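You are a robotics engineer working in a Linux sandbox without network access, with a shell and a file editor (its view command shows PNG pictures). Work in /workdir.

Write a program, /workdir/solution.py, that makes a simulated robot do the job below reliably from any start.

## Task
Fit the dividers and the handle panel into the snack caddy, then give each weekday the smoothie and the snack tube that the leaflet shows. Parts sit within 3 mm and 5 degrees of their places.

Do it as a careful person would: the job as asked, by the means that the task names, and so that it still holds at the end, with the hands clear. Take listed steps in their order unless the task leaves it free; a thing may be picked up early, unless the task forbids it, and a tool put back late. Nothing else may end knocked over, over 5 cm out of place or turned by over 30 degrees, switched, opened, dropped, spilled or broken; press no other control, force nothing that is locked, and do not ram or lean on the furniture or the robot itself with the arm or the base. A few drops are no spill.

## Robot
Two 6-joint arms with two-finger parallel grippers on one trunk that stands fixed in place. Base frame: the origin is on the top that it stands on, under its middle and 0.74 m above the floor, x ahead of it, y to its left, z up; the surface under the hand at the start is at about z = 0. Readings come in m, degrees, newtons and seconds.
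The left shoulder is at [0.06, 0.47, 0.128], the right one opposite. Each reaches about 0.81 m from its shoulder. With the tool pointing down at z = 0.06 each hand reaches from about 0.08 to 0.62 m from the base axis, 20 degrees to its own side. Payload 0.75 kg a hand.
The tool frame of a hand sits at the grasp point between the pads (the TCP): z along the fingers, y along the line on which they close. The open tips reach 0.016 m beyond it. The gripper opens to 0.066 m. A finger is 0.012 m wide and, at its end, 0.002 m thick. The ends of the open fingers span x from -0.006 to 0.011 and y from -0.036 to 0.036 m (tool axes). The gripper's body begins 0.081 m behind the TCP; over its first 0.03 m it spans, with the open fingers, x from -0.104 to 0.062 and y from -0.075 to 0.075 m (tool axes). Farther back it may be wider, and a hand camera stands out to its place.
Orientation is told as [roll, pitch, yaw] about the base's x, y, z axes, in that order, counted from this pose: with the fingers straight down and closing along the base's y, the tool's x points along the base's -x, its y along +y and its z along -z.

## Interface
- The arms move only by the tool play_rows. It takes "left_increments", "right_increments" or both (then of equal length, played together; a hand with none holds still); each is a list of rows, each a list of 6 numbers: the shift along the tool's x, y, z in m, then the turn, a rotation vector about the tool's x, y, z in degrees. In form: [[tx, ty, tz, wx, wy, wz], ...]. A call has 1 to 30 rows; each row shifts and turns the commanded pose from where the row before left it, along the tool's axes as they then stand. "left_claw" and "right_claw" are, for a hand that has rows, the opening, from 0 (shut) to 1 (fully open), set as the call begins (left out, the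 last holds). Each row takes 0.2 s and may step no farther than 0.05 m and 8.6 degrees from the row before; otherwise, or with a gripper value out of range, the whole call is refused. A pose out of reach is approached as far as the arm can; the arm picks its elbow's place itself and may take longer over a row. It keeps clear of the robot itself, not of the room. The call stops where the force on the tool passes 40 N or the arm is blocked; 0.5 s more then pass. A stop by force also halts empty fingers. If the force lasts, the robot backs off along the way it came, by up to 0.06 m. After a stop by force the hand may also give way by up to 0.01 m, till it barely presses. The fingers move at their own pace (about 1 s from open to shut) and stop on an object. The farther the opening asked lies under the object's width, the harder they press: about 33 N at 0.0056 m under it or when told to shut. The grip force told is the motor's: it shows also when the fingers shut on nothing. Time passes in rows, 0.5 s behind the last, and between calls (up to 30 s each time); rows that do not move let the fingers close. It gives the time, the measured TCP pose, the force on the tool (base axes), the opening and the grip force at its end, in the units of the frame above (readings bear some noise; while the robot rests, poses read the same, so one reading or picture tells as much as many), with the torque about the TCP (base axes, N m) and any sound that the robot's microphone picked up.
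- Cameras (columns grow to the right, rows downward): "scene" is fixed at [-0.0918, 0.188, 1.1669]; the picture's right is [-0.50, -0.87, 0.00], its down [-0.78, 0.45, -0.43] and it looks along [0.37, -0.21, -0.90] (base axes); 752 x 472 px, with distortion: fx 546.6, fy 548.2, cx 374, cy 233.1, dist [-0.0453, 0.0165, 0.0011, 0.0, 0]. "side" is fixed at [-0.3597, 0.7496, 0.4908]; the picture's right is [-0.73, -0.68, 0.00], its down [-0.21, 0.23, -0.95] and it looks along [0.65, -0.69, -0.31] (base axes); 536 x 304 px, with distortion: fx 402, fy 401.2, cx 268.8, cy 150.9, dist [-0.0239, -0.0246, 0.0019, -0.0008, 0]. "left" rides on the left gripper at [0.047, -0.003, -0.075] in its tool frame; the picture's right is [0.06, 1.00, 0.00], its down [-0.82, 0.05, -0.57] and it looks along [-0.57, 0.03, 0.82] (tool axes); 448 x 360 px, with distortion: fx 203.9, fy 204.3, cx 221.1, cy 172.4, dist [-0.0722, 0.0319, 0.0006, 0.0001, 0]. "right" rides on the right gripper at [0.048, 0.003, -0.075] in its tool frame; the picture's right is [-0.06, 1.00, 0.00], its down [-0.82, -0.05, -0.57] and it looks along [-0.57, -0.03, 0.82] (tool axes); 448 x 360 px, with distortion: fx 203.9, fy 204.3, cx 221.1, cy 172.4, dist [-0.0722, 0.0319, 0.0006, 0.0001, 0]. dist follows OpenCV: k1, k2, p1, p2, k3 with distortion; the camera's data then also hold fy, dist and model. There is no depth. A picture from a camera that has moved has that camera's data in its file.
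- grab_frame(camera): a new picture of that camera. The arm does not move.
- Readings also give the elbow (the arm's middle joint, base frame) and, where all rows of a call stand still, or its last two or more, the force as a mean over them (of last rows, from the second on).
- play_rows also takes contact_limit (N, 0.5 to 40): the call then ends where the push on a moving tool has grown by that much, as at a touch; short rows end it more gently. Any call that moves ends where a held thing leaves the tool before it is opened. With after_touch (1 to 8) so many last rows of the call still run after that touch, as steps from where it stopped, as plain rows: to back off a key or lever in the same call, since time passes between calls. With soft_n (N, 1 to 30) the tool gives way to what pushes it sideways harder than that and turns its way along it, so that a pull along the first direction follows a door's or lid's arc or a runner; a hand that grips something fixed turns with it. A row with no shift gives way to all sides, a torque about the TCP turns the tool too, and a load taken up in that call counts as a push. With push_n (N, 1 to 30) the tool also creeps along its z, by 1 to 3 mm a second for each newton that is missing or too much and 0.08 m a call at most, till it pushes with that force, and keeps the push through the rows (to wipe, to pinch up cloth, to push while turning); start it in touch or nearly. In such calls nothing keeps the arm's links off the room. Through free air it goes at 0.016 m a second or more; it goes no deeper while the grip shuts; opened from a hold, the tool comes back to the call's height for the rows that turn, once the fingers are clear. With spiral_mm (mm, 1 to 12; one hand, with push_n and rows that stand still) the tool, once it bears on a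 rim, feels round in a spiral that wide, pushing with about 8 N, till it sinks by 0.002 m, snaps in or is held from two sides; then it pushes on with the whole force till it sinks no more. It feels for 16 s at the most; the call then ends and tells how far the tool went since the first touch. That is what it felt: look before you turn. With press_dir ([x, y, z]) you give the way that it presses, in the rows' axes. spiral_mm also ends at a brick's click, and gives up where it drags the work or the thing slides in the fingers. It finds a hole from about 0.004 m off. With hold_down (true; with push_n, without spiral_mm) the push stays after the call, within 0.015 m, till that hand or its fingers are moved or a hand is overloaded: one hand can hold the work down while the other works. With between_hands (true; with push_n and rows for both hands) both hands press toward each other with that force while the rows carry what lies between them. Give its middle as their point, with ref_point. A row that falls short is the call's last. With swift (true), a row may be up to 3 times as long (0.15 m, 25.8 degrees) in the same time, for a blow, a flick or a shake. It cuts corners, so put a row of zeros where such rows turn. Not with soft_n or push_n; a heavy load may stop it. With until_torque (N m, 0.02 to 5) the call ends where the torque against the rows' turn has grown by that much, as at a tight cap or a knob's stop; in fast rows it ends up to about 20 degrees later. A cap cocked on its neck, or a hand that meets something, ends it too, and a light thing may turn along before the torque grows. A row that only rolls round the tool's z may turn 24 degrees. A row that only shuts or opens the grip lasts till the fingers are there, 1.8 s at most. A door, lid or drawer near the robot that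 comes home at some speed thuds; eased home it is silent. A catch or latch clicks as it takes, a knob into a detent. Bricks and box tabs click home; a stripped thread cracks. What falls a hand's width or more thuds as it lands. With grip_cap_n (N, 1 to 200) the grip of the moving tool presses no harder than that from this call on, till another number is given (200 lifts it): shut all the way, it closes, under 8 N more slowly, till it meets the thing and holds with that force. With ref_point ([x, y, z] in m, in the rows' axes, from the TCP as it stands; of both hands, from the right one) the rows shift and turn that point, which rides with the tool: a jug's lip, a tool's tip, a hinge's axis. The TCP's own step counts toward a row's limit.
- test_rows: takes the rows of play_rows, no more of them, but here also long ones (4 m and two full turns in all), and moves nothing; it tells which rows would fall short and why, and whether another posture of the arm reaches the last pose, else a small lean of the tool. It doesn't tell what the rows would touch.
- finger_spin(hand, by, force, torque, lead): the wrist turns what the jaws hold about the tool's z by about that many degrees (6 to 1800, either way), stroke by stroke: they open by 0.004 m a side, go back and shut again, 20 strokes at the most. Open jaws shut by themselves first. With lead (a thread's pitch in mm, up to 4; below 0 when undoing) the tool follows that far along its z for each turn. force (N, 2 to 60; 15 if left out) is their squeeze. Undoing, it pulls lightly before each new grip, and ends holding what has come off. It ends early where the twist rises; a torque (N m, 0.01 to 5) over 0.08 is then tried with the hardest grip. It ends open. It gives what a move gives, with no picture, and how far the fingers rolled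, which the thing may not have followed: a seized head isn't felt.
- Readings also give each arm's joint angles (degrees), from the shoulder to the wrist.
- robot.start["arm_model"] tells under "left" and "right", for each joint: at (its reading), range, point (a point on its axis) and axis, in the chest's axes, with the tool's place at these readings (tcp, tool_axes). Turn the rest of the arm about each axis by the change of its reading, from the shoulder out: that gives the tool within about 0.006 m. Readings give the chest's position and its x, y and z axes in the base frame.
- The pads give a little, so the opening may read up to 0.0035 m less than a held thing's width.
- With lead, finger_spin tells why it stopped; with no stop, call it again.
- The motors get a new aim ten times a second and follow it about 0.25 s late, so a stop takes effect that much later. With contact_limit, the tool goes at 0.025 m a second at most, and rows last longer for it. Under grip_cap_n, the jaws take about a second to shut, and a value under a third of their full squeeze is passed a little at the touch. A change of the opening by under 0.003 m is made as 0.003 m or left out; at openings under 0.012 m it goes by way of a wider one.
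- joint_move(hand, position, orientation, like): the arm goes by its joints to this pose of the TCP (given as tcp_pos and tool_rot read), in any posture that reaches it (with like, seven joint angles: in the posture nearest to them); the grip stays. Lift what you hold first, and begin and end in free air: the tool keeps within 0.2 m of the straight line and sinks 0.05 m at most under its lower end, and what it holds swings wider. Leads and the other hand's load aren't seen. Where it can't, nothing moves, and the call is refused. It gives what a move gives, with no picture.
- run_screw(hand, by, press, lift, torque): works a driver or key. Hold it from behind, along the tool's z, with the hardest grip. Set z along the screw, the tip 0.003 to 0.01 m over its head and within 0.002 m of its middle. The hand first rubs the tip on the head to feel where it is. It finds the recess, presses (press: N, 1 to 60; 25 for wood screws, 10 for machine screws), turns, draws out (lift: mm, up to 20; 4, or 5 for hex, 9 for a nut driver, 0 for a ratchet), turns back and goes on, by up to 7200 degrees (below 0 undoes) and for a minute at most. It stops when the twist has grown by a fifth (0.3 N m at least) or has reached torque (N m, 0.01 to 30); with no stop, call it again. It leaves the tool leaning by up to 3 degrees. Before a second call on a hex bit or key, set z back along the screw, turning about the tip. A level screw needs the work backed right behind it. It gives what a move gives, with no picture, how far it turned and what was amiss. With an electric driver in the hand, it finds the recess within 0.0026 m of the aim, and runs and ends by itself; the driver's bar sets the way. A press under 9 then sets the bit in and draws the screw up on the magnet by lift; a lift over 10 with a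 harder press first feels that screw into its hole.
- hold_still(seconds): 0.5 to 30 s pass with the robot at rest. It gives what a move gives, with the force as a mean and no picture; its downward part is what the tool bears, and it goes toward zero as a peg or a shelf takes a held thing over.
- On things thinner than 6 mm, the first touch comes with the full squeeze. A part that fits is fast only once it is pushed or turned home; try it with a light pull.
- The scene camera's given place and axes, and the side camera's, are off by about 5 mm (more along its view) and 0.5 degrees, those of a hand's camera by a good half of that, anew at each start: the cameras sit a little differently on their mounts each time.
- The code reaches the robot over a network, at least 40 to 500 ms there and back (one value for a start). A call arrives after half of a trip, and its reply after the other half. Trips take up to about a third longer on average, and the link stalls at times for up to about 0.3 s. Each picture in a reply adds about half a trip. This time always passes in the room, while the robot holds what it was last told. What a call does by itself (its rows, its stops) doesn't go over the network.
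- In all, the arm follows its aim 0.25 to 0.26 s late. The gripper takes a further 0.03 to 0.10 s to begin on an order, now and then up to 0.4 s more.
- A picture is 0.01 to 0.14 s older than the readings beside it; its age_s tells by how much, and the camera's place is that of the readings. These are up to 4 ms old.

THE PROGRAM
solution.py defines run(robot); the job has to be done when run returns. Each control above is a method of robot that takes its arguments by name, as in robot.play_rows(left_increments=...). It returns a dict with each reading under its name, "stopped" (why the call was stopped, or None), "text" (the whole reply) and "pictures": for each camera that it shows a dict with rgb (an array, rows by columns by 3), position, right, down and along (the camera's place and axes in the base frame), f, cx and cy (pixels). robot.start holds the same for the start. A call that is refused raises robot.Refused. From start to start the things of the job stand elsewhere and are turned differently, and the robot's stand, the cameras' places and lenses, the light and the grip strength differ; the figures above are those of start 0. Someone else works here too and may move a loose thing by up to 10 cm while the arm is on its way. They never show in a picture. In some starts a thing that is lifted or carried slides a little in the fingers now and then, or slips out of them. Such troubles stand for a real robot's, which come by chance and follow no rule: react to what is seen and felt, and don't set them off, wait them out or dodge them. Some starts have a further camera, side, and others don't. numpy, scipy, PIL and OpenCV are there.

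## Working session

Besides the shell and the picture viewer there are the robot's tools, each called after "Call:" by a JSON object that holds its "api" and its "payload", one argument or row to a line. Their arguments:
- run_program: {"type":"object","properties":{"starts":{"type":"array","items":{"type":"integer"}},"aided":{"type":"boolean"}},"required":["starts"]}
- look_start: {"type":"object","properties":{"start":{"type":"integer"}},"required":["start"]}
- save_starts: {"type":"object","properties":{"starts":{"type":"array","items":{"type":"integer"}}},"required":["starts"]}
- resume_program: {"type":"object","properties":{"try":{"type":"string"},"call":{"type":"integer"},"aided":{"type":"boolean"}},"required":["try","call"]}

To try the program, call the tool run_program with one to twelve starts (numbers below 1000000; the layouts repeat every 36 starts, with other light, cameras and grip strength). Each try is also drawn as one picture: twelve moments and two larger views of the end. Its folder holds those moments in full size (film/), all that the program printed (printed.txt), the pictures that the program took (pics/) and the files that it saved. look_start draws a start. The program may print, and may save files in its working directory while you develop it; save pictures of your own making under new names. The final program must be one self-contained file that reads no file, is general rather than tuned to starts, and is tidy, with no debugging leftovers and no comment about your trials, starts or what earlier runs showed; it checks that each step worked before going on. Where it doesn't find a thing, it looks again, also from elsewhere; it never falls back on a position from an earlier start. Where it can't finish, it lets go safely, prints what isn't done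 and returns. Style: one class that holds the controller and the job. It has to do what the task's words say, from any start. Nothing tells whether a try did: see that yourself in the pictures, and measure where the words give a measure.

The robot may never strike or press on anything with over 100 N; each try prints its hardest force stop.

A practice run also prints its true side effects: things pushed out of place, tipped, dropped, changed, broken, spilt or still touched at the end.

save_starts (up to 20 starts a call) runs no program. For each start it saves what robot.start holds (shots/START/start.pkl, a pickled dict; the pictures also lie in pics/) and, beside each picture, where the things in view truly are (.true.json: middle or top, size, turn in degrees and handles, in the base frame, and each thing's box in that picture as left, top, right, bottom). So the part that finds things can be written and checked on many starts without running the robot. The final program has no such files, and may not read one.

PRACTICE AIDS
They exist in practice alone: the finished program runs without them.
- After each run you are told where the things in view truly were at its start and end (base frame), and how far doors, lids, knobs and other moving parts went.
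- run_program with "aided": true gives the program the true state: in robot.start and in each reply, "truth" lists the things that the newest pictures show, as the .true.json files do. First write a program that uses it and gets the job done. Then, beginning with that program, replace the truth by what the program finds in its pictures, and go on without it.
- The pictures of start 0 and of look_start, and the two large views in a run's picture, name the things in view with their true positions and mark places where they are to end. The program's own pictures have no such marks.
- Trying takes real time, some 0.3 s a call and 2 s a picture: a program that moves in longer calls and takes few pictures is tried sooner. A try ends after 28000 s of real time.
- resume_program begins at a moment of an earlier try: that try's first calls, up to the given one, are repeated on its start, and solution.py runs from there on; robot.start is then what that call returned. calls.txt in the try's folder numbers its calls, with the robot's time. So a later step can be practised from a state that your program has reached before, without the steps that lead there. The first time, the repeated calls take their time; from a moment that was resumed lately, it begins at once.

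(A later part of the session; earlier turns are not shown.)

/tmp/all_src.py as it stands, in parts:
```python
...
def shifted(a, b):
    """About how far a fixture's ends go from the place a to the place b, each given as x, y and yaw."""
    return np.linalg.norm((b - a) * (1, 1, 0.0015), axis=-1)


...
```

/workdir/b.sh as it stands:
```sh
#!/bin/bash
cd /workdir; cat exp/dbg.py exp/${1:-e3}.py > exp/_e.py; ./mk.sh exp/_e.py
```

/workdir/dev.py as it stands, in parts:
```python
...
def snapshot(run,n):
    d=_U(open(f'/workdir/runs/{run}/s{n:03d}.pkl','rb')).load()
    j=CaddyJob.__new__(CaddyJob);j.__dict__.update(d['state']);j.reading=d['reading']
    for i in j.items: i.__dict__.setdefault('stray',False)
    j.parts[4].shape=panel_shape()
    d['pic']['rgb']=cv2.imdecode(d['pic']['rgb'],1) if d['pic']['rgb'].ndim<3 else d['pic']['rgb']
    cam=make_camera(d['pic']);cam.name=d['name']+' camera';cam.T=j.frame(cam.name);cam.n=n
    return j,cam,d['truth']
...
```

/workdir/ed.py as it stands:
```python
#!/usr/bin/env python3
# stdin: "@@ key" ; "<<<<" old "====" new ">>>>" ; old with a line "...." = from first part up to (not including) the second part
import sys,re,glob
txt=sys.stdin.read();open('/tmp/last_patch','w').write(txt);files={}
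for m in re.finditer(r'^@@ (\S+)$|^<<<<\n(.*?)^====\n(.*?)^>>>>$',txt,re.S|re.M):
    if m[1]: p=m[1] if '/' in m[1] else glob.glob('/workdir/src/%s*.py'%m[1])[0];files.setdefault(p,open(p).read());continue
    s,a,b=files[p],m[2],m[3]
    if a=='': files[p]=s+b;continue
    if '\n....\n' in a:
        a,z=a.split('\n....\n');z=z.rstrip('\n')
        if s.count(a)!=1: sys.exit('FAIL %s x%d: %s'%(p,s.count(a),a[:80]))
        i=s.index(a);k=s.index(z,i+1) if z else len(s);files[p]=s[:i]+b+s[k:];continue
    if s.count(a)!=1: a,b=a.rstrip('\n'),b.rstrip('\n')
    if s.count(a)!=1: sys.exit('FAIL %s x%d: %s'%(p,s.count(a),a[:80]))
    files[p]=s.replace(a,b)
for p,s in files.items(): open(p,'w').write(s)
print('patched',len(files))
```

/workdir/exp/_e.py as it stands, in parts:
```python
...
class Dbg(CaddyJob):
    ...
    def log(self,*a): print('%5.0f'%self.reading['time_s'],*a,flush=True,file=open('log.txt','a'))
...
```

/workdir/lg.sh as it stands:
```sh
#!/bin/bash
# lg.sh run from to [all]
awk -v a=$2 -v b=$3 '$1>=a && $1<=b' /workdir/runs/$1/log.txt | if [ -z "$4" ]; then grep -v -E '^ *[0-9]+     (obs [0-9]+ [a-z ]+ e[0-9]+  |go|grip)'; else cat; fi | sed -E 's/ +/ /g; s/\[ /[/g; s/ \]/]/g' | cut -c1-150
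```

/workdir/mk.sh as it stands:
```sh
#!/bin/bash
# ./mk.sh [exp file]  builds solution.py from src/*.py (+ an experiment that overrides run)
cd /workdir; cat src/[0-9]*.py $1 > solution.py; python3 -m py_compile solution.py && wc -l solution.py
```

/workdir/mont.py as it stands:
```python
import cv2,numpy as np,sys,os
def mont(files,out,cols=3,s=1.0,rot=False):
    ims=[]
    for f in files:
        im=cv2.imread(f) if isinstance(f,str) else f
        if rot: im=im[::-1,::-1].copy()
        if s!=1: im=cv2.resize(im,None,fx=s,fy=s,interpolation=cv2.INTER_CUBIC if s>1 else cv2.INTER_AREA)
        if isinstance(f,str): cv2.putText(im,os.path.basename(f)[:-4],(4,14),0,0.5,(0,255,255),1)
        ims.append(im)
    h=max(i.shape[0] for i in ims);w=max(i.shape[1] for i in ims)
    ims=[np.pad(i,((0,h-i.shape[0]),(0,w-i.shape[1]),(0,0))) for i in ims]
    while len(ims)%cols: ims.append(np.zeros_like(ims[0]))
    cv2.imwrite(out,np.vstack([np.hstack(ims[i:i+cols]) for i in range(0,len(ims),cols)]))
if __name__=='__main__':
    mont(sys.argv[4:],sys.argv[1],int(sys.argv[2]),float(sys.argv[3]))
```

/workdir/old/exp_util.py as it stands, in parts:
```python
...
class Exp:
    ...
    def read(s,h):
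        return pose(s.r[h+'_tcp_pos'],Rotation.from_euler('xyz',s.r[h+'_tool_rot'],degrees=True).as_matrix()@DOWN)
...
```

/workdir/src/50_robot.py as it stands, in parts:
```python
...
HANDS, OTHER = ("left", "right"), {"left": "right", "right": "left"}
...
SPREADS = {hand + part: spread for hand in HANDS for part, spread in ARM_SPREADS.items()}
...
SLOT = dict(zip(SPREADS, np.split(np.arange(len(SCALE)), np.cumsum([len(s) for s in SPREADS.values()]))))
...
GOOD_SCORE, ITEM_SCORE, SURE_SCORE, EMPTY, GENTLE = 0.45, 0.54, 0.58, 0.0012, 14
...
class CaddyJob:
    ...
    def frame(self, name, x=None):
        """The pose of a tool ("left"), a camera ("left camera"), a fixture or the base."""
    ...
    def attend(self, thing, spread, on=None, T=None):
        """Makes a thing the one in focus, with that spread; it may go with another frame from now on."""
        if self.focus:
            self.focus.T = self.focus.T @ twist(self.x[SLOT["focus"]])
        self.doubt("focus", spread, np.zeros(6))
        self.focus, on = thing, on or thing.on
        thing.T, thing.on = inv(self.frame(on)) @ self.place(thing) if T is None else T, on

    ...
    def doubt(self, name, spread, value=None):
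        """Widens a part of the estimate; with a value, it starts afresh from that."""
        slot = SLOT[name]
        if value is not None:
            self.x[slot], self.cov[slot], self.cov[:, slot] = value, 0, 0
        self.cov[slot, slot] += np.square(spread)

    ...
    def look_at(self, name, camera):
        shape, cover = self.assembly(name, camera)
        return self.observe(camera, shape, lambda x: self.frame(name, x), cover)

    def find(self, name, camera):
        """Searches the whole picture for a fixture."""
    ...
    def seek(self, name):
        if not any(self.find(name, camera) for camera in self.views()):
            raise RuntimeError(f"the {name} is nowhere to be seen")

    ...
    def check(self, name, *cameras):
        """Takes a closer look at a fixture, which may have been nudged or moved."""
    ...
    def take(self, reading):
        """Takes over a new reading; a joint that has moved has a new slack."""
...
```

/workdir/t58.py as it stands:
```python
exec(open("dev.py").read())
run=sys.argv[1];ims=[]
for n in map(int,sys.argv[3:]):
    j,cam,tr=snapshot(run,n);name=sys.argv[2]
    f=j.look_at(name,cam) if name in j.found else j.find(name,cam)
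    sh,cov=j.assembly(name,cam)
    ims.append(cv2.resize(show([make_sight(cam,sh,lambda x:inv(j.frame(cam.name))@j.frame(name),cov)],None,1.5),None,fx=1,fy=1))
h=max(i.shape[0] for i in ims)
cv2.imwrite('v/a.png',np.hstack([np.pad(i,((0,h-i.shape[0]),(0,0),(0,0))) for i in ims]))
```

View /workdir/v/a.png

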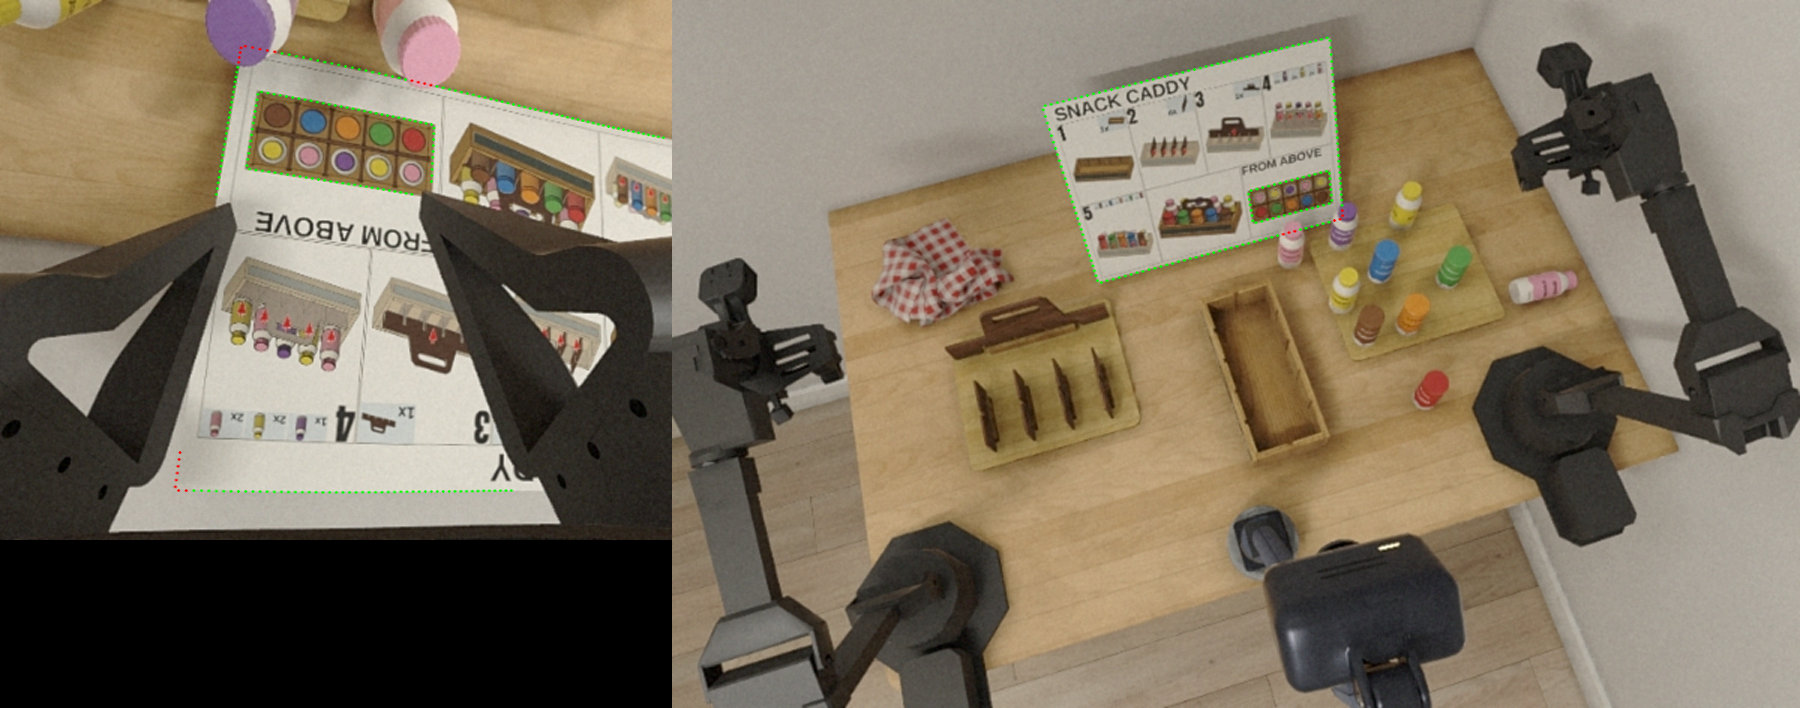

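```bash
cd /workdir && cat > /tmp/t.py <<'E'
exec(open("dev.py").read())
R='026_start102'
j,cam,tr=snapshot(R,20)
def at(n):
    k,c,_=snapshot(R,n);j.take(k.reading);c.T=j.frame(c.name);return c
for n in range(20,30):
    c=at(n)
    if 'scene' in c.name: print(n,'find',j.find('caddy' if n%3==0 else 'rack',c),j.x[SLOT['caddy']],j.x[SLOT['rack']])
    else:
        try: j.check('caddy',c);print(n,'ok',j.x[SLOT['caddy']],j.x[SLOT['right']])
        except RuntimeError as e: print(n,e)
E
python3 /tmp/t.py; python3 - <<'E'
import cv2,numpy as np
ims=[cv2.resize(cv2.imread(f'/workdir/shots/{s}/pics/000_scene.png'),(300,188),interpolation=cv2.INTER_AREA) for s in range(36)]
for s,i in enumerate(ims): cv2.putText(i,str(s),(3,14),0,0.5,(0,0,255),1)
cv2.imwrite('/workdir/v/a.png',np.vstack([np.hstack(ims[k:k+6]) for k in range(0,36,6)]))
E
```

```text
20 the caddy is not where it was
21 find True [  0.24   -0.053 171.952] [ 0.289  0.247 -0.057]
22 find True [  0.239  -0.052 171.956] [ 0.288  0.25  -0.74 ]
23 ok [  0.25   -0.047 171.976] [-0.706  0.817 -1.019 -0.868  0.511 -0.3  ]
24 find True [  0.25   -0.047 172.06 ] [ 0.298  0.255 -0.662]
25 find True [  0.25   -0.047 172.073] [ 0.298  0.255 -0.664]
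26 ok [  0.252  -0.046 172.088] [-0.591  0.911 -0.813 -1.346  0.124  0.216]
27 find True [  0.251  -0.046 172.07 ] [ 0.3    0.256 -0.643]
28 find True [  0.251  -0.046 172.084] [ 0.299  0.256 -0.563]
29 ok [  0.252  -0.046 172.007] [-0.523  0.968 -0.706 -1.56  -0.082  0.451]
```

View /workdir/v/a.png

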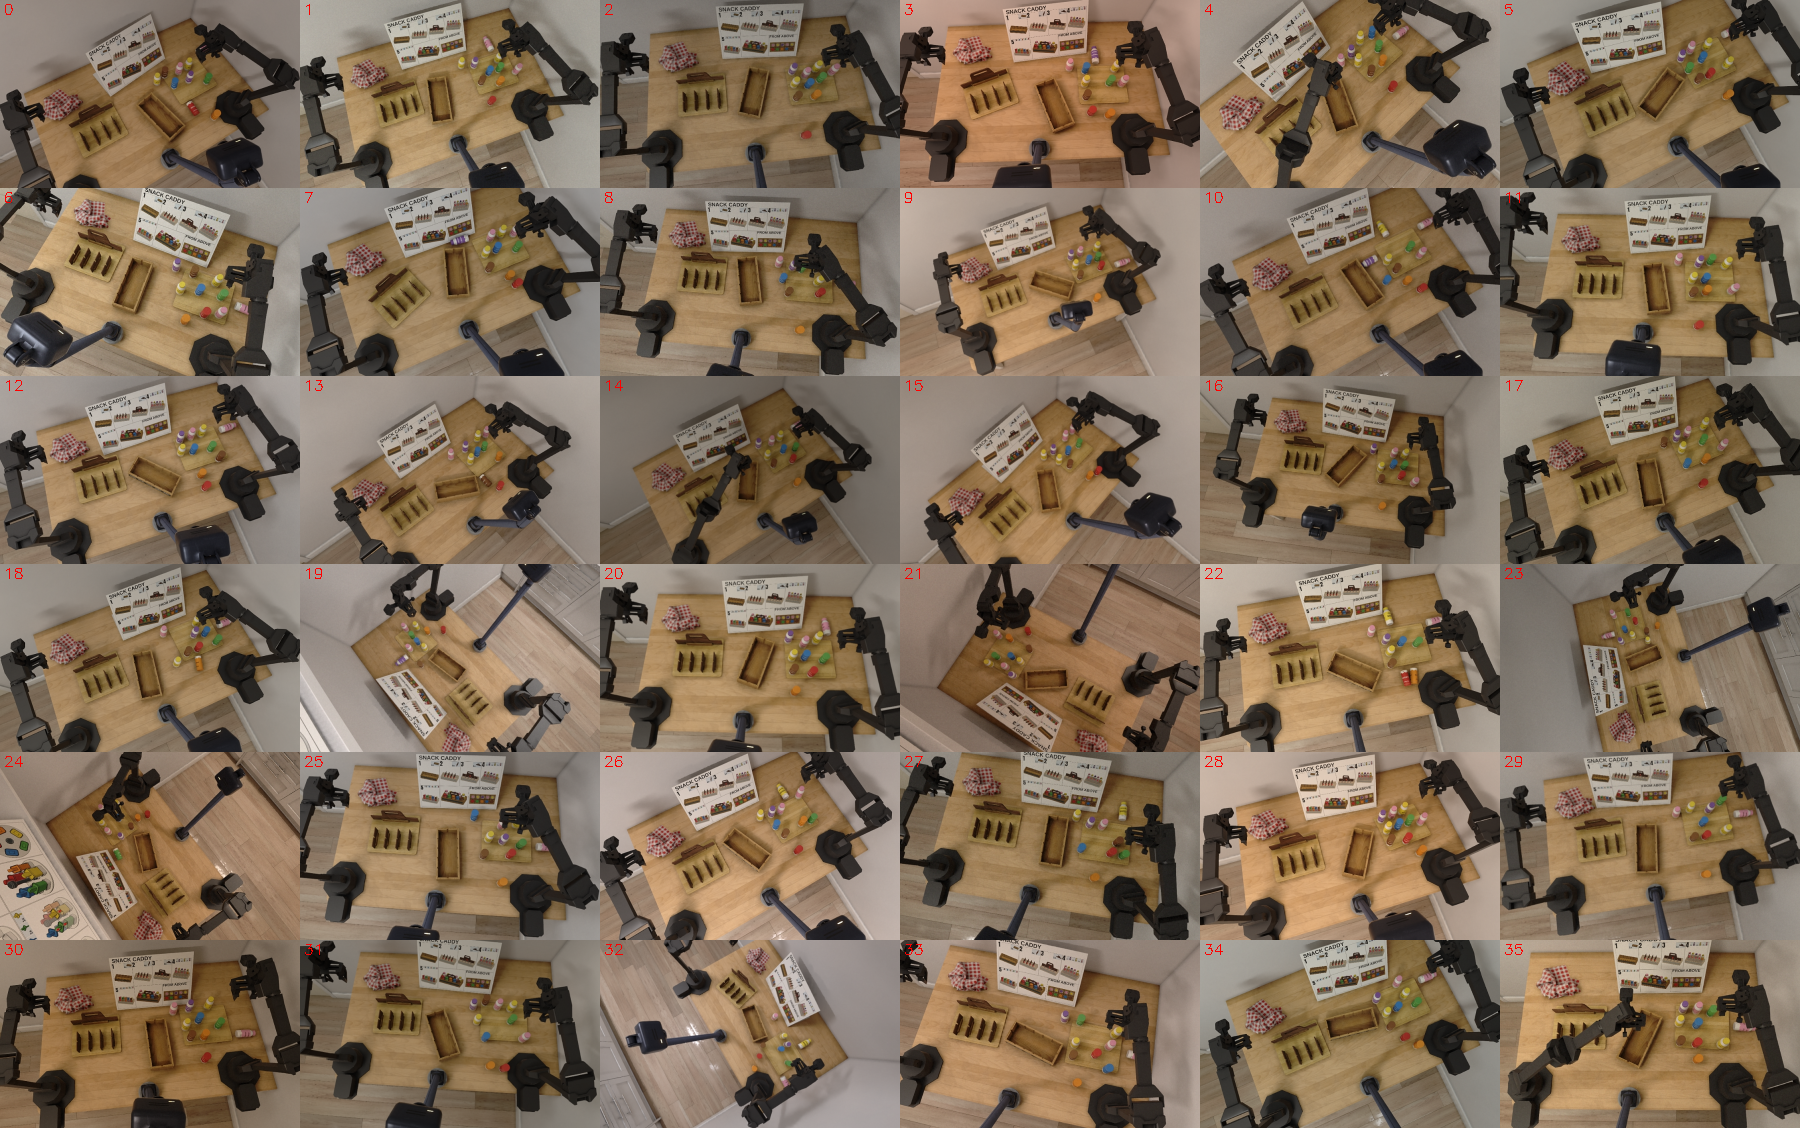

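```bash
cd /workdir && for r in 026_start72 026_start73 026_start103; do grep -B12 'TROUBLE' runs/$r/log.txt | grep -E 'MOVE|grip|TROUBLE' | sed -E 's/ +/ /g' | cut -c1-110; done; ./b.sh
```

```text
 438 MOVE strawberry smoothie right 0 gaps [22. 8.6] cell
 455 grip right [ 0 14] -> 0.0274 12.4
 457 TROUBLE RuntimeError('the right arm has stopped: stopped in row 5 (right hand): the held thing left the t
 722 MOVE strawberry smoothie right -90 gaps [22. 11.3] (array([ 430., -420.]), 90)
 748 grip right [ 0 14] -> 0.0379 13.4
 750 TROUBLE RuntimeError('the right arm has stopped: stopped in row 5 (right hand): the held thing left the t
 624 MOVE almond tube right 0 gaps [22. 6.2] cell
 641 grip right [ 0 14] -> 0.036 12.0
 643 TROUBLE RuntimeError('the right arm has stopped: stopped in row 5 (right hand): the held thing left the t
 770 grip right [ 0 14] -> 0.027 12.4
 774 TROUBLE RuntimeError('the right arm has stopped: stopped in row 4 (right hand): the held thing left the t
 577 MOVE pistachio tube right 10 gaps [22. 3.1] cell
 597 grip right [ 0 14] -> 0.0361 12.1
 601 TROUBLE RuntimeError('the right arm has stopped: stopped in row 5 (right hand): the held thing left the t
2339 solution.py
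```

Call:
{"api": "run_program", "payload": {
  "starts": [102,75,76,77,78,79,80,81],
  "aided": true
}}

```text
start 102: the program ran to its end; ended at 871 s after 470 calls; force stops 0; side effects: none; picture: runs/027_start102/film.png
truly, at the start (base frame, m): snack caddy middle [0.243, -0.075, 0.028], turned -179.0 degrees; divider middle [0.293, 0.342, 0.034], turned 0.0 degrees; divider middle [0.293, 0.282, 0.034], turned 0.0 degrees; divider middle [0.293, 0.222, 0.034], turned 0.0 degrees; divider middle [0.293, 0.162, 0.034], turned 0.0 degrees; handle panel middle [0.408, 0.252, 0.072], turned -90.0 degrees; strawberry smoothie middle [0.426, -0.181, 0.05], turned 61.0 degrees; mango smoothie middle [0.322, -0.233, 0.059], turned 36.0 degrees; blueberry smoothie middle [0.428, -0.269, 0.059], turned -108.0 degrees; strawberry smoothie middle [0.253, -0.552, 0.019], turned 176.0 degrees; mango smoothie middle [0.434, -0.378, 0.059], turned -37.0 degrees; raisin tube middle [0.137, -0.304, 0.041], turned 3.0 degrees; pistachio tube middle [0.312, -0.411, 0.05], turned -146.0 degrees; apricot tube middle [0.256, -0.32, 0.05], turned 76.0 degrees; cashew tube middle [0.353, -0.309, 0.05], turned -85.0 degrees; almond tube middle [0.258, -0.249, 0.05], turned -108.0 degrees
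truly, at the end (base frame, m): snack caddy middle [0.239, -0.051, 0.028], turned 173.0 degrees; divider middle [0.165, -0.042, 0.031], turned -97.0 degrees; divider middle [0.215, -0.048, 0.031], turned -97.0 degrees; divider middle [0.264, -0.054, 0.031], turned -97.0 degrees; divider middle [0.314, -0.06, 0.031], turned -97.0 degrees; handle panel middle [0.239, -0.051, 0.069], turned 173.0 degrees; strawberry smoothie middle [0.334, -0.091, 0.056], turned 53.0 degrees; mango smoothie middle [0.137, -0.064, 0.056], turned 74.0 degrees; blueberry smoothie middle [0.237, -0.077, 0.056], turned -56.0 degrees; strawberry smoothie middle [0.187, -0.069, 0.056], turned 94.0 degrees; mango smoothie middle [0.288, -0.082, 0.056], turned 46.0 degrees; raisin tube middle [0.342, -0.039, 0.047], turned -170.0 degrees; pistachio tube middle [0.293, -0.03, 0.047], turned -106.0 degrees; apricot tube middle [0.242, -0.025, 0.047], turned 160.0 degrees; cashew tube middle [0.193, -0.019, 0.047], turned -4.0 degrees; almond tube middle [0.145, -0.012, 0.047], turned -26.0 degrees
553  row 5 (right hand): the held thing left the tool
OK worst 2.7

start 75: the program ran to its end; ended at 882 s after 467 calls; force stops 0; side effects: none; picture: runs/027_start75/film.png
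truly, at the start (base frame, m): snack caddy middle [0.22, -0.078, 0.028], turned -160.0 degrees; divider middle [0.236, 0.335, 0.034], turned 20.0 degrees; divider middle [0.256, 0.278, 0.034], turned 20.0 degrees; divider middle [0.277, 0.222, 0.034], turned 20.0 degrees; divider middle [0.297, 0.165, 0.034], turned 20.0 degrees; handle panel middle [0.375, 0.289, 0.072], turned -70.0 degrees; strawberry smoothie middle [0.434, -0.173, 0.05], turned -19.0 degrees; mango smoothie middle [0.333, -0.249, 0.059], turned -96.0 degrees; blueberry smoothie middle [0.507, -0.323, 0.019], turned -91.0 degrees; strawberry smoothie middle [0.327, -0.447, 0.059], turned 116.0 degrees; mango smoothie middle [0.416, -0.422, 0.059], turned -64.0 degrees; raisin tube middle [0.175, -0.268, 0.041], turned -105.0 degrees; pistachio tube middle [0.333, -0.381, 0.05], turned -84.0 degrees; apricot tube middle [0.157, -0.357, 0.041], turned -51.0 degrees; cashew tube middle [0.409, -0.257, 0.05], turned 158.0 degrees; almond tube middle [0.258, -0.249, 0.05], turned -108.0 degrees
truly, at the end (base frame, m): snack caddy middle [0.207, -0.066, 0.028], turned -140.0 degrees; divider middle [0.149, -0.114, 0.031], turned -50.0 degrees; divider middle [0.187, -0.082, 0.031], turned -50.0 degrees; divider middle [0.226, -0.05, 0.031], turned -50.0 degrees; divider middle [0.264, -0.017, 0.031], turned -50.0 degrees; handle panel middle [0.207, -0.066, 0.069], turned 40.0 degrees; strawberry smoothie middle [0.185, -0.118, 0.056], turned -129.0 degrees; mango smoothie middle [0.148, -0.149, 0.056], turned -72.0 degrees; blueberry smoothie middle [0.224, -0.086, 0.056], turned 72.0 degrees; strawberry smoothie middle [0.299, -0.02, 0.056], turned 172.0 degrees; mango smoothie middle [0.262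, -0.051, 0.056], turned -113.0 degrees; raisin tube middle [0.265, 0.018, 0.047], turned -83.0 degrees; pistachio tube middle [0.227, -0.016, 0.047], turned -14.0 degrees; apricot tube middle [0.189, -0.046, 0.047], turned -10.0 degrees; cashew tube middle [0.151, -0.08, 0.047], turned 106.0 degrees; almond tube middle [0.113, -0.111, 0.047], turned 20.0 degrees
OK worst 2.8

start 76: the program ran to its end; ended at 731 s after 416 calls; force stops 0; side effects: none; picture: runs/027_start76/film.png
truly, at the start (base frame, m): snack caddy middle [0.241, -0.002, 0.028], turned -23.0 degrees; divider middle [0.293, 0.342, 0.034], turned 0.0 degrees; divider middle [0.293, 0.282, 0.034], turned 0.0 degrees; divider middle [0.293, 0.222, 0.034], turned 0.0 degrees; divider middle [0.293, 0.162, 0.034], turned 0.0 degrees; handle panel middle [0.408, 0.252, 0.072], turned -90.0 degrees; strawberry smoothie middle [0.411, -0.178, 0.05], turned 121.0 degrees; mango smoothie middle [0.346, -0.241, 0.059], turned 109.0 degrees; blueberry smoothie middle [0.408, -0.249, 0.059], turned -87.0 degrees; strawberry smoothie middle [0.321, -0.559, 0.019], turned 176.0 degrees; mango smoothie middle [0.436, -0.342, 0.059], turned 41.0 degrees; raisin tube middle [0.124, -0.27, 0.041], turned 83.0 degrees; pistachio tube middle [0.333, -0.381, 0.05], turned -84.0 degrees; apricot tube middle [0.258, -0.334, 0.05], turned -78.0 degrees; cashew tube middle [0.419, -0.417, 0.05], turned -48.0 degrees; almond tube middle [0.258, -0.249, 0.05], turned -108.0 degrees
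truly, at the end (base frame, m): snack caddy middle [0.242, -0.003, 0.028], turned -24.0 degrees; divider middle [0.266, -0.013, 0.031], turned -114.0 degrees; divider middle [0.311, -0.033, 0.031], turned -114.0 degrees; divider middle [0.22, 0.007, 0.031], turned -114.0 degrees; divider middle [0.174, 0.027, 0.031], turned 66.0 degrees; handle panel middle [0.242, -0.003, 0.069], turned 156.0 degrees; strawberry smoothie middle [0.298, 0.0, 0.056], turned 128.0 degrees; mango smoothie middle [0.344, -0.02, 0.056], turned 130.0 degrees; blueberry smoothie middle [0.251, 0.019, 0.056], turned -51.0 degrees; strawberry smoothie middle [0.162, 0.06, 0.056], turned 32.0 degrees; mango smoothie middle [0.207, 0.038, 0.056], turned 107.0 degrees; raisin tube middle [0.14, 0.011, 0.047], turned 150.0 degrees; pistachio tube middle [0.187, -0.008, 0.047], turned -63.0 degrees; apricot tube middle [0.234, -0.026, 0.047], turned -177.0 degrees; cashew tube middle [0.28, -0.047, 0.047], turned 33.0 degrees; almond tube middle [0.323, -0.069, 0.047], turned -147.0 degrees
OK worst 3.1

start 77: the program ran to its end; ended at 969 s after 464 calls; force stops 0; side effects: none; picture: runs/027_start77/film.png
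truly, at the start (base frame, m): snack caddy middle [0.27, -0.041, 0.028], turned 118.0 degrees; divider middle [0.293, 0.342, 0.034], turned 0.0 degrees; divider middle [0.293, 0.282, 0.034], turned 0.0 degrees; divider middle [0.293, 0.222, 0.034], turned 0.0 degrees; divider middle [0.293, 0.162, 0.034], turned 0.0 degrees; handle panel middle [0.408, 0.252, 0.072], turned -90.0 degrees; strawberry smoothie middle [0.428, -0.292, 0.059], turned 165.0 degrees; mango smoothie middle [0.27, -0.429, 0.059], turned 135.0 degrees; blueberry smoothie middle [0.406, -0.224, 0.059], turned -24.0 degrees; strawberry smoothie middle [0.438, -0.558, 0.019], turned 3.0 degrees; mango smoothie middle [0.408, -0.381, 0.059], turned -69.0 degrees; raisin tube middle [0.258, -0.315, 0.05], turned -76.0 degrees; pistachio tube middle [0.331, -0.231, 0.05], turned -16.0 degrees; apricot tube middle [0.12, -0.347, 0.041], turned -104.0 degrees; cashew tube middle [0.354, -0.322, 0.05], turned 90.0 degrees; almond tube middle [0.258, -0.249, 0.05], turned -108.0 degrees
truly, at the end (base frame, m): snack caddy middle [0.257, -0.015, 0.028], turned 138.0 degrees; divider middle [0.312, -0.065, 0.031], turned -132.0 degrees; divider middle [0.276, -0.032, 0.031], turned -132.0 degrees; divider middle [0.239, 0.002, 0.031], turned -132.0 degrees; divider middle [0.202, 0.035, 0.031], turned -132.0 degrees; handle panel middle [0.257, -0.015, 0.069], turned 138.0 degrees; strawberry smoothie middle [0.203, 0.0, 0.056], turned 167.0 degrees; mango smoothie middle [0.165, 0.033, 0.056], turned -145.0 degrees; blueberry smoothie middle [0.24, -0.034, 0.056], turned -7.0 degrees; strawberry smoothie middle [0.315, -0.1, 0.056], turned -15.0 degrees; mango smoothie middle [0.278, -0.067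, 0.056], turned -21.0 degrees; raisin tube middle [0.35, -0.061, 0.047], turned -131.0 degrees; pistachio tube middle [0.312, -0.029, 0.047], turned 152.0 degrees; apricot tube middle [0.275, 0.003, 0.047], turned -86.0 degrees; cashew tube middle [0.238, 0.037, 0.047], turned 138.0 degrees; almond tube middle [0.2, 0.071, 0.047], turned 45.0 degrees
OK worst 2.1

start 78: the program ran to its end; ended at 868 s after 480 calls; force stops 0; side effects: none; picture: runs/027_start78/film.png
truly, at the start (base frame, m): snack caddy middle [0.251, -0.002, 0.028], turned -178.0 degrees; divider middle [0.293, 0.342, 0.034], turned 0.0 degrees; divider middle [0.293, 0.282, 0.034], turned 0.0 degrees; divider middle [0.293, 0.222, 0.034], turned 0.0 degrees; divider middle [0.293, 0.162, 0.034], turned 0.0 degrees; handle panel middle [0.408, 0.252, 0.072], turned -90.0 degrees; strawberry smoothie middle [0.261, -0.438, 0.059], turned 163.0 degrees; mango smoothie middle [0.308, -0.227, 0.059], turned 110.0 degrees; blueberry smoothie middle [0.418, -0.169, 0.05], turned 133.0 degrees; strawberry smoothie middle [0.331, -0.553, 0.019], turned -3.0 degrees; mango smoothie middle [0.408, -0.381, 0.059], turned -69.0 degrees; raisin tube middle [0.235, -0.371, 0.05], turned -166.0 degrees; pistachio tube middle [0.347, -0.423, 0.05], turned -175.0 degrees; apricot tube middle [0.173, -0.294, 0.041], turned 154.0 degrees; cashew tube middle [0.333, -0.315, 0.05], turned -100.0 degrees; almond tube middle [0.413, -0.261, 0.05], turned -76.0 degrees
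truly, at the end (base frame, m): snack caddy middle [0.251, -0.001, 0.028], turned -178.0 degrees; divider middle [0.176, -0.004, 0.031], turned -88.0 degrees; divider middle [0.226, -0.002, 0.031], turned -88.0 degrees; divider middle [0.276, 0.0, 0.031], turned -88.0 degrees; divider middle [0.326, 0.002, 0.031], turned -88.0 degrees; handle panel middle [0.252, -0.001, 0.069], turned -178.0 degrees; strawberry smoothie middle [0.352, -0.023, 0.056], turned -179.0 degrees; mango smoothie middle [0.151, -0.029, 0.056], turned 142.0 degrees; blueberry smoothie middle [0.253, -0.026, 0.056], turned -179.0 degrees; strawberry smoothie middle [0.204, -0.029, 0.056], turned -130.0 degrees; mango smoothie middle [0.303, -0.023, 0.056], turned 24.0 degrees; raisin tube middle [0.349, 0.027, 0.047], turned -177.0 degrees; pistachio tube middle [0.299, 0.027, 0.047], turned -128.0 degrees; apricot tube middle [0.25, 0.023, 0.047], turned 171.0 degrees; cashew tube middle [0.2, 0.023, 0.047], turned 157.0 degrees; almond tube middle [0.15, 0.022, 0.047], turned 32.0 degrees
545 put back
805 the caddy is not where it was
OK worst 2.6

start 79: the program ran to its end; ended at 839 s after 455 calls; force stops 0; side effects: none; picture: runs/027_start79/film.png
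truly, at the start (base frame, m): snack caddy middle [0.296, -0.058, 0.028], turned -18.0 degrees; divider middle [0.231, 0.334, 0.034], turned 21.0 degrees; divider middle [0.252, 0.278, 0.034], turned 21.0 degrees; divider middle [0.274, 0.222, 0.034], turned 21.0 degrees; divider middle [0.296, 0.167, 0.034], turned 21.0 degrees; handle panel middle [0.37, 0.292, 0.072], turned -69.0 degrees; strawberry smoothie middle [0.408, -0.315, 0.059], turned -105.0 degrees; mango smoothie middle [0.333, -0.249, 0.059], turned -96.0 degrees; blueberry smoothie middle [0.466, -0.153, 0.019], turned 175.0 degrees; strawberry smoothie middle [0.385, -0.451, 0.059], turned -3.0 degrees; mango smoothie middle [0.408, -0.381, 0.059], turned -69.0 degrees; raisin tube middle [0.116, -0.327, 0.041], turned 108.0 degrees; pistachio tube middle [0.296, -0.419, 0.05], turned 9.0 degrees; apricot tube middle [0.17, -0.31, 0.041], turned -9.0 degrees; cashew tube middle [0.333, -0.315, 0.05], turned -100.0 degrees; almond tube middle [0.248, -0.23, 0.05], turned 58.0 degrees
truly, at the end (base frame, m): snack caddy middle [0.297, -0.055, 0.028], turned -18.0 degrees; divider middle [0.226, -0.033, 0.031], turned -108.0 degrees; divider middle [0.273, -0.048, 0.031], turned -107.0 degrees; divider middle [0.32, -0.063, 0.031], turned -108.0 degrees; divider middle [0.368, -0.078, 0.031], turned -108.0 degrees; handle panel middle [0.297, -0.056, 0.069], turned 162.0 degrees; strawberry smoothie middle [0.209, 0.0, 0.056], turned -62.0 degrees; mango smoothie middle [0.401, -0.061, 0.056], turned -144.0 degrees; blueberry smoothie middle [0.305, -0.031, 0.056], turned -6.0 degrees; strawberry smoothie middle [0.351, -0.045, 0.056], turned 55.0 degrees; mango smoothie middle [0.257, -0.015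, 0.056], turned 5.0 degrees; raisin tube middle [0.194, -0.049, 0.047], turned -88.0 degrees; pistachio tube middle [0.242, -0.067, 0.047], turned 23.0 degrees; apricot tube middle [0.291, -0.078, 0.047], turned -131.0 degrees; cashew tube middle [0.336, -0.094, 0.047], turned -27.0 degrees; almond tube middle [0.382, -0.109, 0.047], turned 134.0 degrees
528 put back
OK worst 2.8

start 80: the program ran to its end; ended at 749 s after 446 calls; force stops 0; side effects: none; picture: runs/027_start80/film.png
truly, at the start (base frame, m): snack caddy middle [0.308, -0.01, 0.028], turned 10.0 degrees; divider middle [0.293, 0.342, 0.034], turned 0.0 degrees; divider middle [0.293, 0.282, 0.034], turned 0.0 degrees; divider middle [0.293, 0.222, 0.034], turned 0.0 degrees; divider middle [0.293, 0.162, 0.034], turned 0.0 degrees; handle panel middle [0.408, 0.252, 0.072], turned -90.0 degrees; strawberry smoothie middle [0.426, -0.171, 0.05], turned 136.0 degrees; mango smoothie middle [0.333, -0.389, 0.059], turned -118.0 degrees; blueberry smoothie middle [0.408, -0.249, 0.059], turned -87.0 degrees; strawberry smoothie middle [0.345, -0.55, 0.02], turned -179.0 degrees; mango smoothie middle [0.408, -0.381, 0.059], turned -69.0 degrees; raisin tube middle [0.267, -0.395, 0.05], turned -165.0 degrees; pistachio tube middle [0.4, -0.3, 0.05], turned -90.0 degrees; apricot tube middle [0.065, -0.291, 0.041], turned 35.0 degrees; cashew tube middle [0.334, -0.197, 0.041], turned 51.0 degrees; almond tube middle [0.258, -0.229, 0.05], turned 158.0 degrees
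truly, at the end (base frame, m): snack caddy middle [0.307, -0.009, 0.028], turned 12.0 degrees; divider middle [0.234, -0.024, 0.031], turned -78.0 degrees; divider middle [0.283, -0.014, 0.031], turned -78.0 degrees; divider middle [0.331, -0.004, 0.031], turned -78.0 degrees; divider middle [0.38, 0.006, 0.031], turned -78.0 degrees; handle panel middle [0.307, -0.008, 0.069], turned -168.0 degrees; strawberry smoothie middle [0.35, 0.027, 0.056], turned 163.0 degrees; mango smoothie middle [0.401, 0.038, 0.056], turned -45.0 degrees; blueberry smoothie middle [0.304, 0.015, 0.056], turned -48.0 degrees; strawberry smoothie middle [0.204, -0.003, 0.056], turned -117.0 degrees; mango smoothie middle [0.253, 0.006, 0.056], turned 37.0 degrees; raisin tube middle [0.215, -0.054, 0.047], turned -137.0 degrees; pistachio tube middle [0.263, -0.045, 0.047], turned -63.0 degrees; apricot tube middle [0.314, -0.033, 0.047], turned -161.0 degrees; cashew tube middle [0.361, -0.024, 0.047], turned 138.0 degrees; almond tube middle [0.409, -0.013, 0.047], turned -130.0 degrees
OK worst 2.8

start 81: the program ran to its end; ended at 723 s after 432 calls; force stops 0; side effects: none; picture: runs/027_start81/film.png
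truly, at the start (base frame, m): snack caddy middle [0.219, -0.058, 0.028], turned 50.0 degrees; divider middle [0.243, 0.342, 0.034], turned 0.0 degrees; divider middle [0.243, 0.282, 0.034], turned 0.0 degrees; divider middle [0.243, 0.222, 0.034], turned 0.0 degrees; divider middle [0.243, 0.162, 0.034], turned 0.0 degrees; handle panel middle [0.358, 0.252, 0.072], turned -90.0 degrees; strawberry smoothie middle [0.358, -0.315, 0.059], turned -105.0 degrees; mango smoothie middle [0.283, -0.249, 0.059], turned -96.0 degrees; blueberry smoothie middle [0.358, -0.249, 0.059], turned -87.0 degrees; strawberry smoothie middle [0.199, -0.555, 0.019], turned 178.0 degrees; mango smoothie middle [0.35, -0.433, 0.059], turned -31.0 degrees; raisin tube middle [0.217, -0.4, 0.05], turned 161.0 degrees; pistachio tube middle [0.283, -0.408, 0.05], turned 28.0 degrees; apricot tube middle [0.034, -0.283, 0.041], turned 117.0 degrees; cashew tube middle [0.285, -0.344, 0.05], turned -153.0 degrees; almond tube middle [0.208, -0.249, 0.05], turned -108.0 degrees
truly, at the end (base frame, m): snack caddy middle [0.219, -0.059, 0.028], turned 50.0 degrees; divider middle [0.17, -0.116, 0.031], turned -40.0 degrees; divider middle [0.202, -0.078, 0.031], turned -40.0 degrees; divider middle [0.235, -0.04, 0.031], turned -40.0 degrees; divider middle [0.267, -0.001, 0.031], turned -40.0 degrees; handle panel middle [0.218, -0.059, 0.069], turned 50.0 degrees; strawberry smoothie middle [0.231, -0.003, 0.056], turned 6.0 degrees; mango smoothie middle [0.166, -0.082, 0.056], turned -1.0 degrees; blueberry smoothie middle [0.2, -0.044, 0.056], turned 23.0 degrees; strawberry smoothie middle [0.134, -0.117, 0.056], turned -162.0 degrees; mango smoothie middle [0.264, 0.034, 0.056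], turned 33.0 degrees; raisin tube middle [0.175, -0.15, 0.047], turned -144.0 degrees; pistachio tube middle [0.208, -0.113, 0.047], turned 93.0 degrees; apricot tube middle [0.24, -0.075, 0.047], turned 19.0 degrees; cashew tube middle [0.272, -0.036, 0.047], turned 167.0 degrees; almond tube middle [0.304, 0.001, 0.047], turned -163.0 degrees
OK worst 2.4
```

```bash
cd /workdir && ./lg.sh 027_start78 515 560 all | grep -v ' go ' | tail -14; echo; ./lg.sh 027_start78 785 830 all | grep -v ' go '; echo; ./lg.sh 027_start79 495 540 all | grep -v ' go ' | tail -12
```

```text
 526 survey 118 right apr:75 rai:2 alm:3 unknown []
 526 obs 118 right e54 0.83/55 [0. -0.1 0.3] [0.1 0.1 -0.]
 530 obs 119 right e54 0.83/63 [-0. -0.1 -0.1] [-0.1 -0. 0.]
 535 grip right [0 14] -> 0.035 14.9
 545 obs 120 right e324 0.61/85 [-3. -1.2 -0.9] [-0.1 0.3 0.2]
 545 obs 120 right e54 0.79/63 [2.2 -0.3 1.1] [-0.2 -3. -0.]
 545 foot [-3.3 -4. 136.6] tilt 9.7
 545 PUTBACK
 555 obs 121 right e54 0.87/70 [-0.2 -0. 3.5] [-0. -0.2 -0.]
 559 grip right [0.05 14.] -> 0.047 0.1

 787 obs 147 left e324 0.58/280 [-0.4 0.9 -0.1] [0.4 -0.2 -0.1]
 787 obs 147 left e54 0.85/68 [-1. -0. 0.8] [-0. -0.1 -0.]
 787 foot [-1. -5.3 139.8] tilt 0.3
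 790 obs 148 left e324 0.62/297 [-0.7 1.5 0.5] [-0.1 0.2 -0.1]
 790 obs 148 left e54 0.82/65 [-0.5 0. 0.9] [0. 0. 0.]
 790 foot [1.6 -8.4 59.3] tilt 0.4
 794 obs 149 left e324 0.62/318 [0.2 -0.1 0.1] [-0.2 -0. -0.]
 794 obs 149 left e54 0.87/70 [0.1 -0. -0.3] [-0. -0. -0.]
 794 foot [-1.1 0. 57.2] tilt 0.4
 798 obs 150 left e324 0.60/346 [-0.2 -1.1 -1.4] [-0.4 0.5 0.2]
 798 obs 150 left e54 0.86/69 [0.1 0. 0.8] [0. -0.3 -0.]
 798 foot [0.3 0.1 36.] tilt 0.5
 803 grip left [0.04 14.] -> 0.0421 0.1
 805 obs 151 left e324 0.52/330 [-0.2 0.2 -0.2] [0.5 0.3 -0.1]
 805 obs 151 left e324 FAILED 0.53/336 [0. 0. 0.] [0. 0. 0.]
 805 obs 151 left e324 FAILED 0.53/336 [0. 0. 0.] [0. 0. 0.]
 805 find caddy 151 False [249.4 2.1] 182.6
 805 TROUBLE RuntimeError('the caddy is not where it was')
 811 grip left [0.05] -> 0.0501 0.2
 812 grip right [0.06] -> 0.0621 0.1
 817 obs 152 scene e324 0.75/224 [-0.7 -0.4 0.] [0. -0. 0.]
 817 find caddy 152 True [255.1 1.] 182.4
 817 STEP fill cpu 135
 817 survey 153 scene rai:4 unknown []
 817 MOVE raisin tube right 20 gaps [22. 2.9] cell
 826 survey 154 right rai:3 unknown []
 826 obs 154 right e54 0.84/65 [0. -0.1 -0.2] [-0.1 -0. 0.]
 829 obs 155 right e54 0.84/74 [0.1 -0.2 0.3] [-0. -0.1 0.]

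 504 confirmed
 504 MOVE pistachio tube right 10 gaps [22. 3.1] cell
 510 survey 111 right pis:4 unknown []
 510 obs 111 right e54 0.83/56 [0.5 -0.1 -0.2] [-0.1 -0.3 0.1]
 513 obs 112 right e54 0.81/63 [1. 0.2 0.1] [0.1 -0.3 -0.]
 520 grip right [0 14] -> 0.0361 11.3
 528 obs 113 right e324 0.68/247 [0.7 0. 0.] [-0. -0.1 -0.]
 528 obs 113 right e54 FAILED 0.74/62 [0. 0. 0.] [0. 0. 0.]
 528 foot [0.4 -7.3 137.7] tilt 0.3
 528 PUTBACK
 534 obs 114 right e54 0.66/53 [5.2 -0.5 0.] [-0.3 -3. 0.]
 539 grip right [0.05 14.] -> 0.0481 0.0
```

```bash
cd /workdir && python3 - <<'E'
import glob,re,numpy as np
for r in sorted(glob.glob('runs/02[67]_*')):
    L=open(r+'/log.txt').read()
    s=[(m[0],float(m[2])) for m in re.findall(r'obs \d+ (left |right) e(324|66|\d\d\d) (?:FAILED)? ([\d.]+)/',L) if m[1]=='324']
    a=np.array([x[1] for x in s]);it=np.array([float(m) for m in re.findall(r'obs \d+ (?:left |right) e(?:54|104|102|52|50|48|96|98|100) (?:FAILED)? ([\d.]+)/',L)])
    print(r[5:],'caddy',np.percentile(a,[0,10,50]).round(2),'items',np.percentile(it,[0,10,50]).round(2),'failed',L.count('FAILED'),'finds',L.count('find caddy'),'adrift',L.count('ADRIFT'),re.findall(r'END cpu (\d+)',L))
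E
python3 t58.py 027_start78 caddy 150 151
```

```text
026_start100 caddy [0.63 0.67 0.73] items [0.64 0.74 0.8 ] failed 0 finds 1 adrift 0 ['116']Traceback (most recent call last):
  File "<stdin>", line 6, in <module>
    return _quantile_unchecked(
        a, q, axis, out, overwrite_input, method, keepdims, weights)
    return _ureduce(a,
                    func=_quantile_ureduce_func,
    ...<5 lines>...
                    overwrite_input=overwrite_input,
                    method=method)
    r = func(a, **kwargs)
    result = _quantile(arr,
                       quantiles=q,
    ...<2 lines>...
                       out=out,
                       weights=wgt)
    slices_having_nans = np.isnan(arr[-1, ...])
                                  ~~~^^^^^^^^^
IndexError: index -1 is out of bounds for axis 0 with size 0
```

View /workdir/v/a.png

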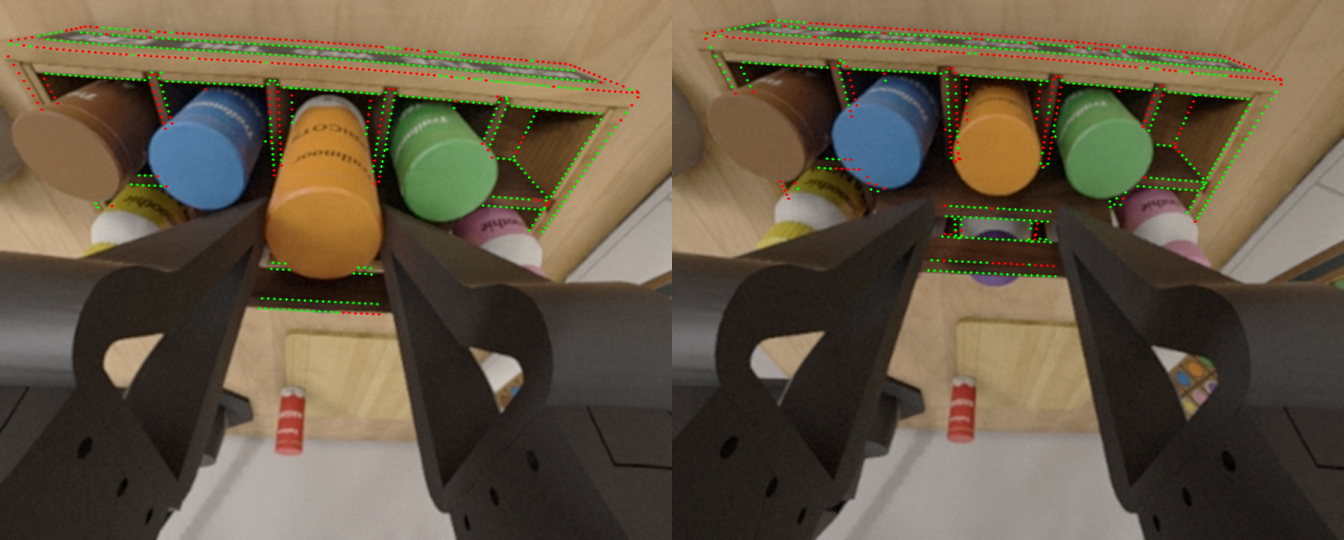

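```bash
cd /workdir && ./ed.py <<'E'
@@ 50
<<<<
        fits, before = [self.look_at(name, camera) for camera in cameras], self.x[SLOT[name]]
....
        raise RuntimeError(f"the {name} is not where it was")
====
        fits = [self.look_at(name, camera) for camera in cameras]
        if any(fit and fit.score > SURE_SCORE for fit in fits):
            return
        x, cov = self.x.copy(), self.cov.copy()
        if not any(self.find(name, camera) for camera in cameras):
            self.x, self.cov = x, cov
            if any(fits):
                return
        elif shifted(x[SLOT[name]], self.x[SLOT[name]]) < 0.012:
            return
        # Either it has been moved, or the cameras' places are known less well than thought.
        for owner in ("scene", *HANDS):
            self.doubt(owner, np.multiply(SPREADS[owner], 0.5))
>>>>
@@ 60
<<<<
            self.check("caddy", *cameras)
            self.attend(thing, spread)
====
            try:
                self.check("caddy", *cameras)
            except RuntimeError:
                self.seek("caddy")
                continue
            self.attend(thing, spread)
>>>>
E
./b.sh; cat > st.py <<'E'
import glob,re,numpy as np,sys
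for r in sorted(glob.glob('runs/%s_*'%sys.argv[1])):
    L=open(r+'/log.txt').read()
    a=np.array([float(m) for m in re.findall(r'obs \d+ (?:left |right) e324 (?:FAILED)? ([\d.]+)/',L)] or [0]);it=np.array([float(m) for m in re.findall(r'obs \d+ (?:left |right) e(?:54|104|102|52|50|48|96|98|100) (?:FAILED)? ([\d.]+)/',L)] or [0])
    print(r[5:],'caddy',np.percentile(a,[0,10,50]).round(2),'items',np.percentile(it,[0,10,50]).round(2),'failed',L.count('FAILED'),'finds',L.count('find caddy'),'adrift',L.count('ADRIFT'),re.findall(r'END cpu (\d+)',L))
E
python3 st.py '02[67]'
```

```text
patched 2
2347 solution.py
026_start100 caddy [0.63 0.67 0.73] items [0.64 0.74 0.8 ] failed 0 finds 1 adrift 0 ['116']
026_start102 caddy [0. 0. 0.] items [0. 0. 0.] failed 8 finds 16 adrift 0 ['88']
026_start103 caddy [0.   0.59 0.67] items [0.61 0.71 0.79] failed 2 finds 4 adrift 1 ['122']
026_start105 caddy [0.63 0.67 0.71] items [0.62 0.69 0.78] failed 3 finds 1 adrift 0 ['124']
026_start72 caddy [0.   0.7  0.75] items [0.66 0.72 0.81] failed 5 finds 3 adrift 6 ['175']
026_start73 caddy [0.   0.64 0.74] items [0.62 0.76 0.84] failed 6 finds 3 adrift 3 ['163']
026_start74 caddy [0.63 0.7  0.74] items [0.67 0.76 0.83] failed 0 finds 1 adrift 0 ['104']
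026_start97 caddy [0.54 0.59 0.66] items [0.61 0.7  0.79] failed 12 finds 3 adrift 0 ['136']
027_start102 caddy [0.   0.7  0.74] items [0.57 0.74 0.82] failed 3 finds 2 adrift 2 ['131']
027_start75 caddy [0.68 0.71 0.75] items [0.66 0.76 0.84] failed 3 finds 2 adrift 0 ['125']
027_start76 caddy [0.62 0.69 0.74] items [0.59 0.74 0.82] failed 1 finds 1 adrift 0 ['120']
027_start77 caddy [0.6  0.67 0.76] items [0.58 0.78 0.84] failed 0 finds 1 adrift 0 ['125']
027_start78 caddy [0.52 0.61 0.71] items [0.54 0.75 0.82] failed 2 finds 3 adrift 0 ['140']
027_start79 caddy [0.63 0.66 0.7 ] items [0.51 0.7  0.78] failed 2 finds 1 adrift 0 ['123']
027_start80 caddy [0.59 0.64 0.74] items [0.58 0.7  0.82] failed 0 finds 1 adrift 0 ['117']
027_start81 caddy [0.68 0.71 0.78] items [0.6  0.75 0.82] failed 0 finds 1 adrift 0 ['114']
```

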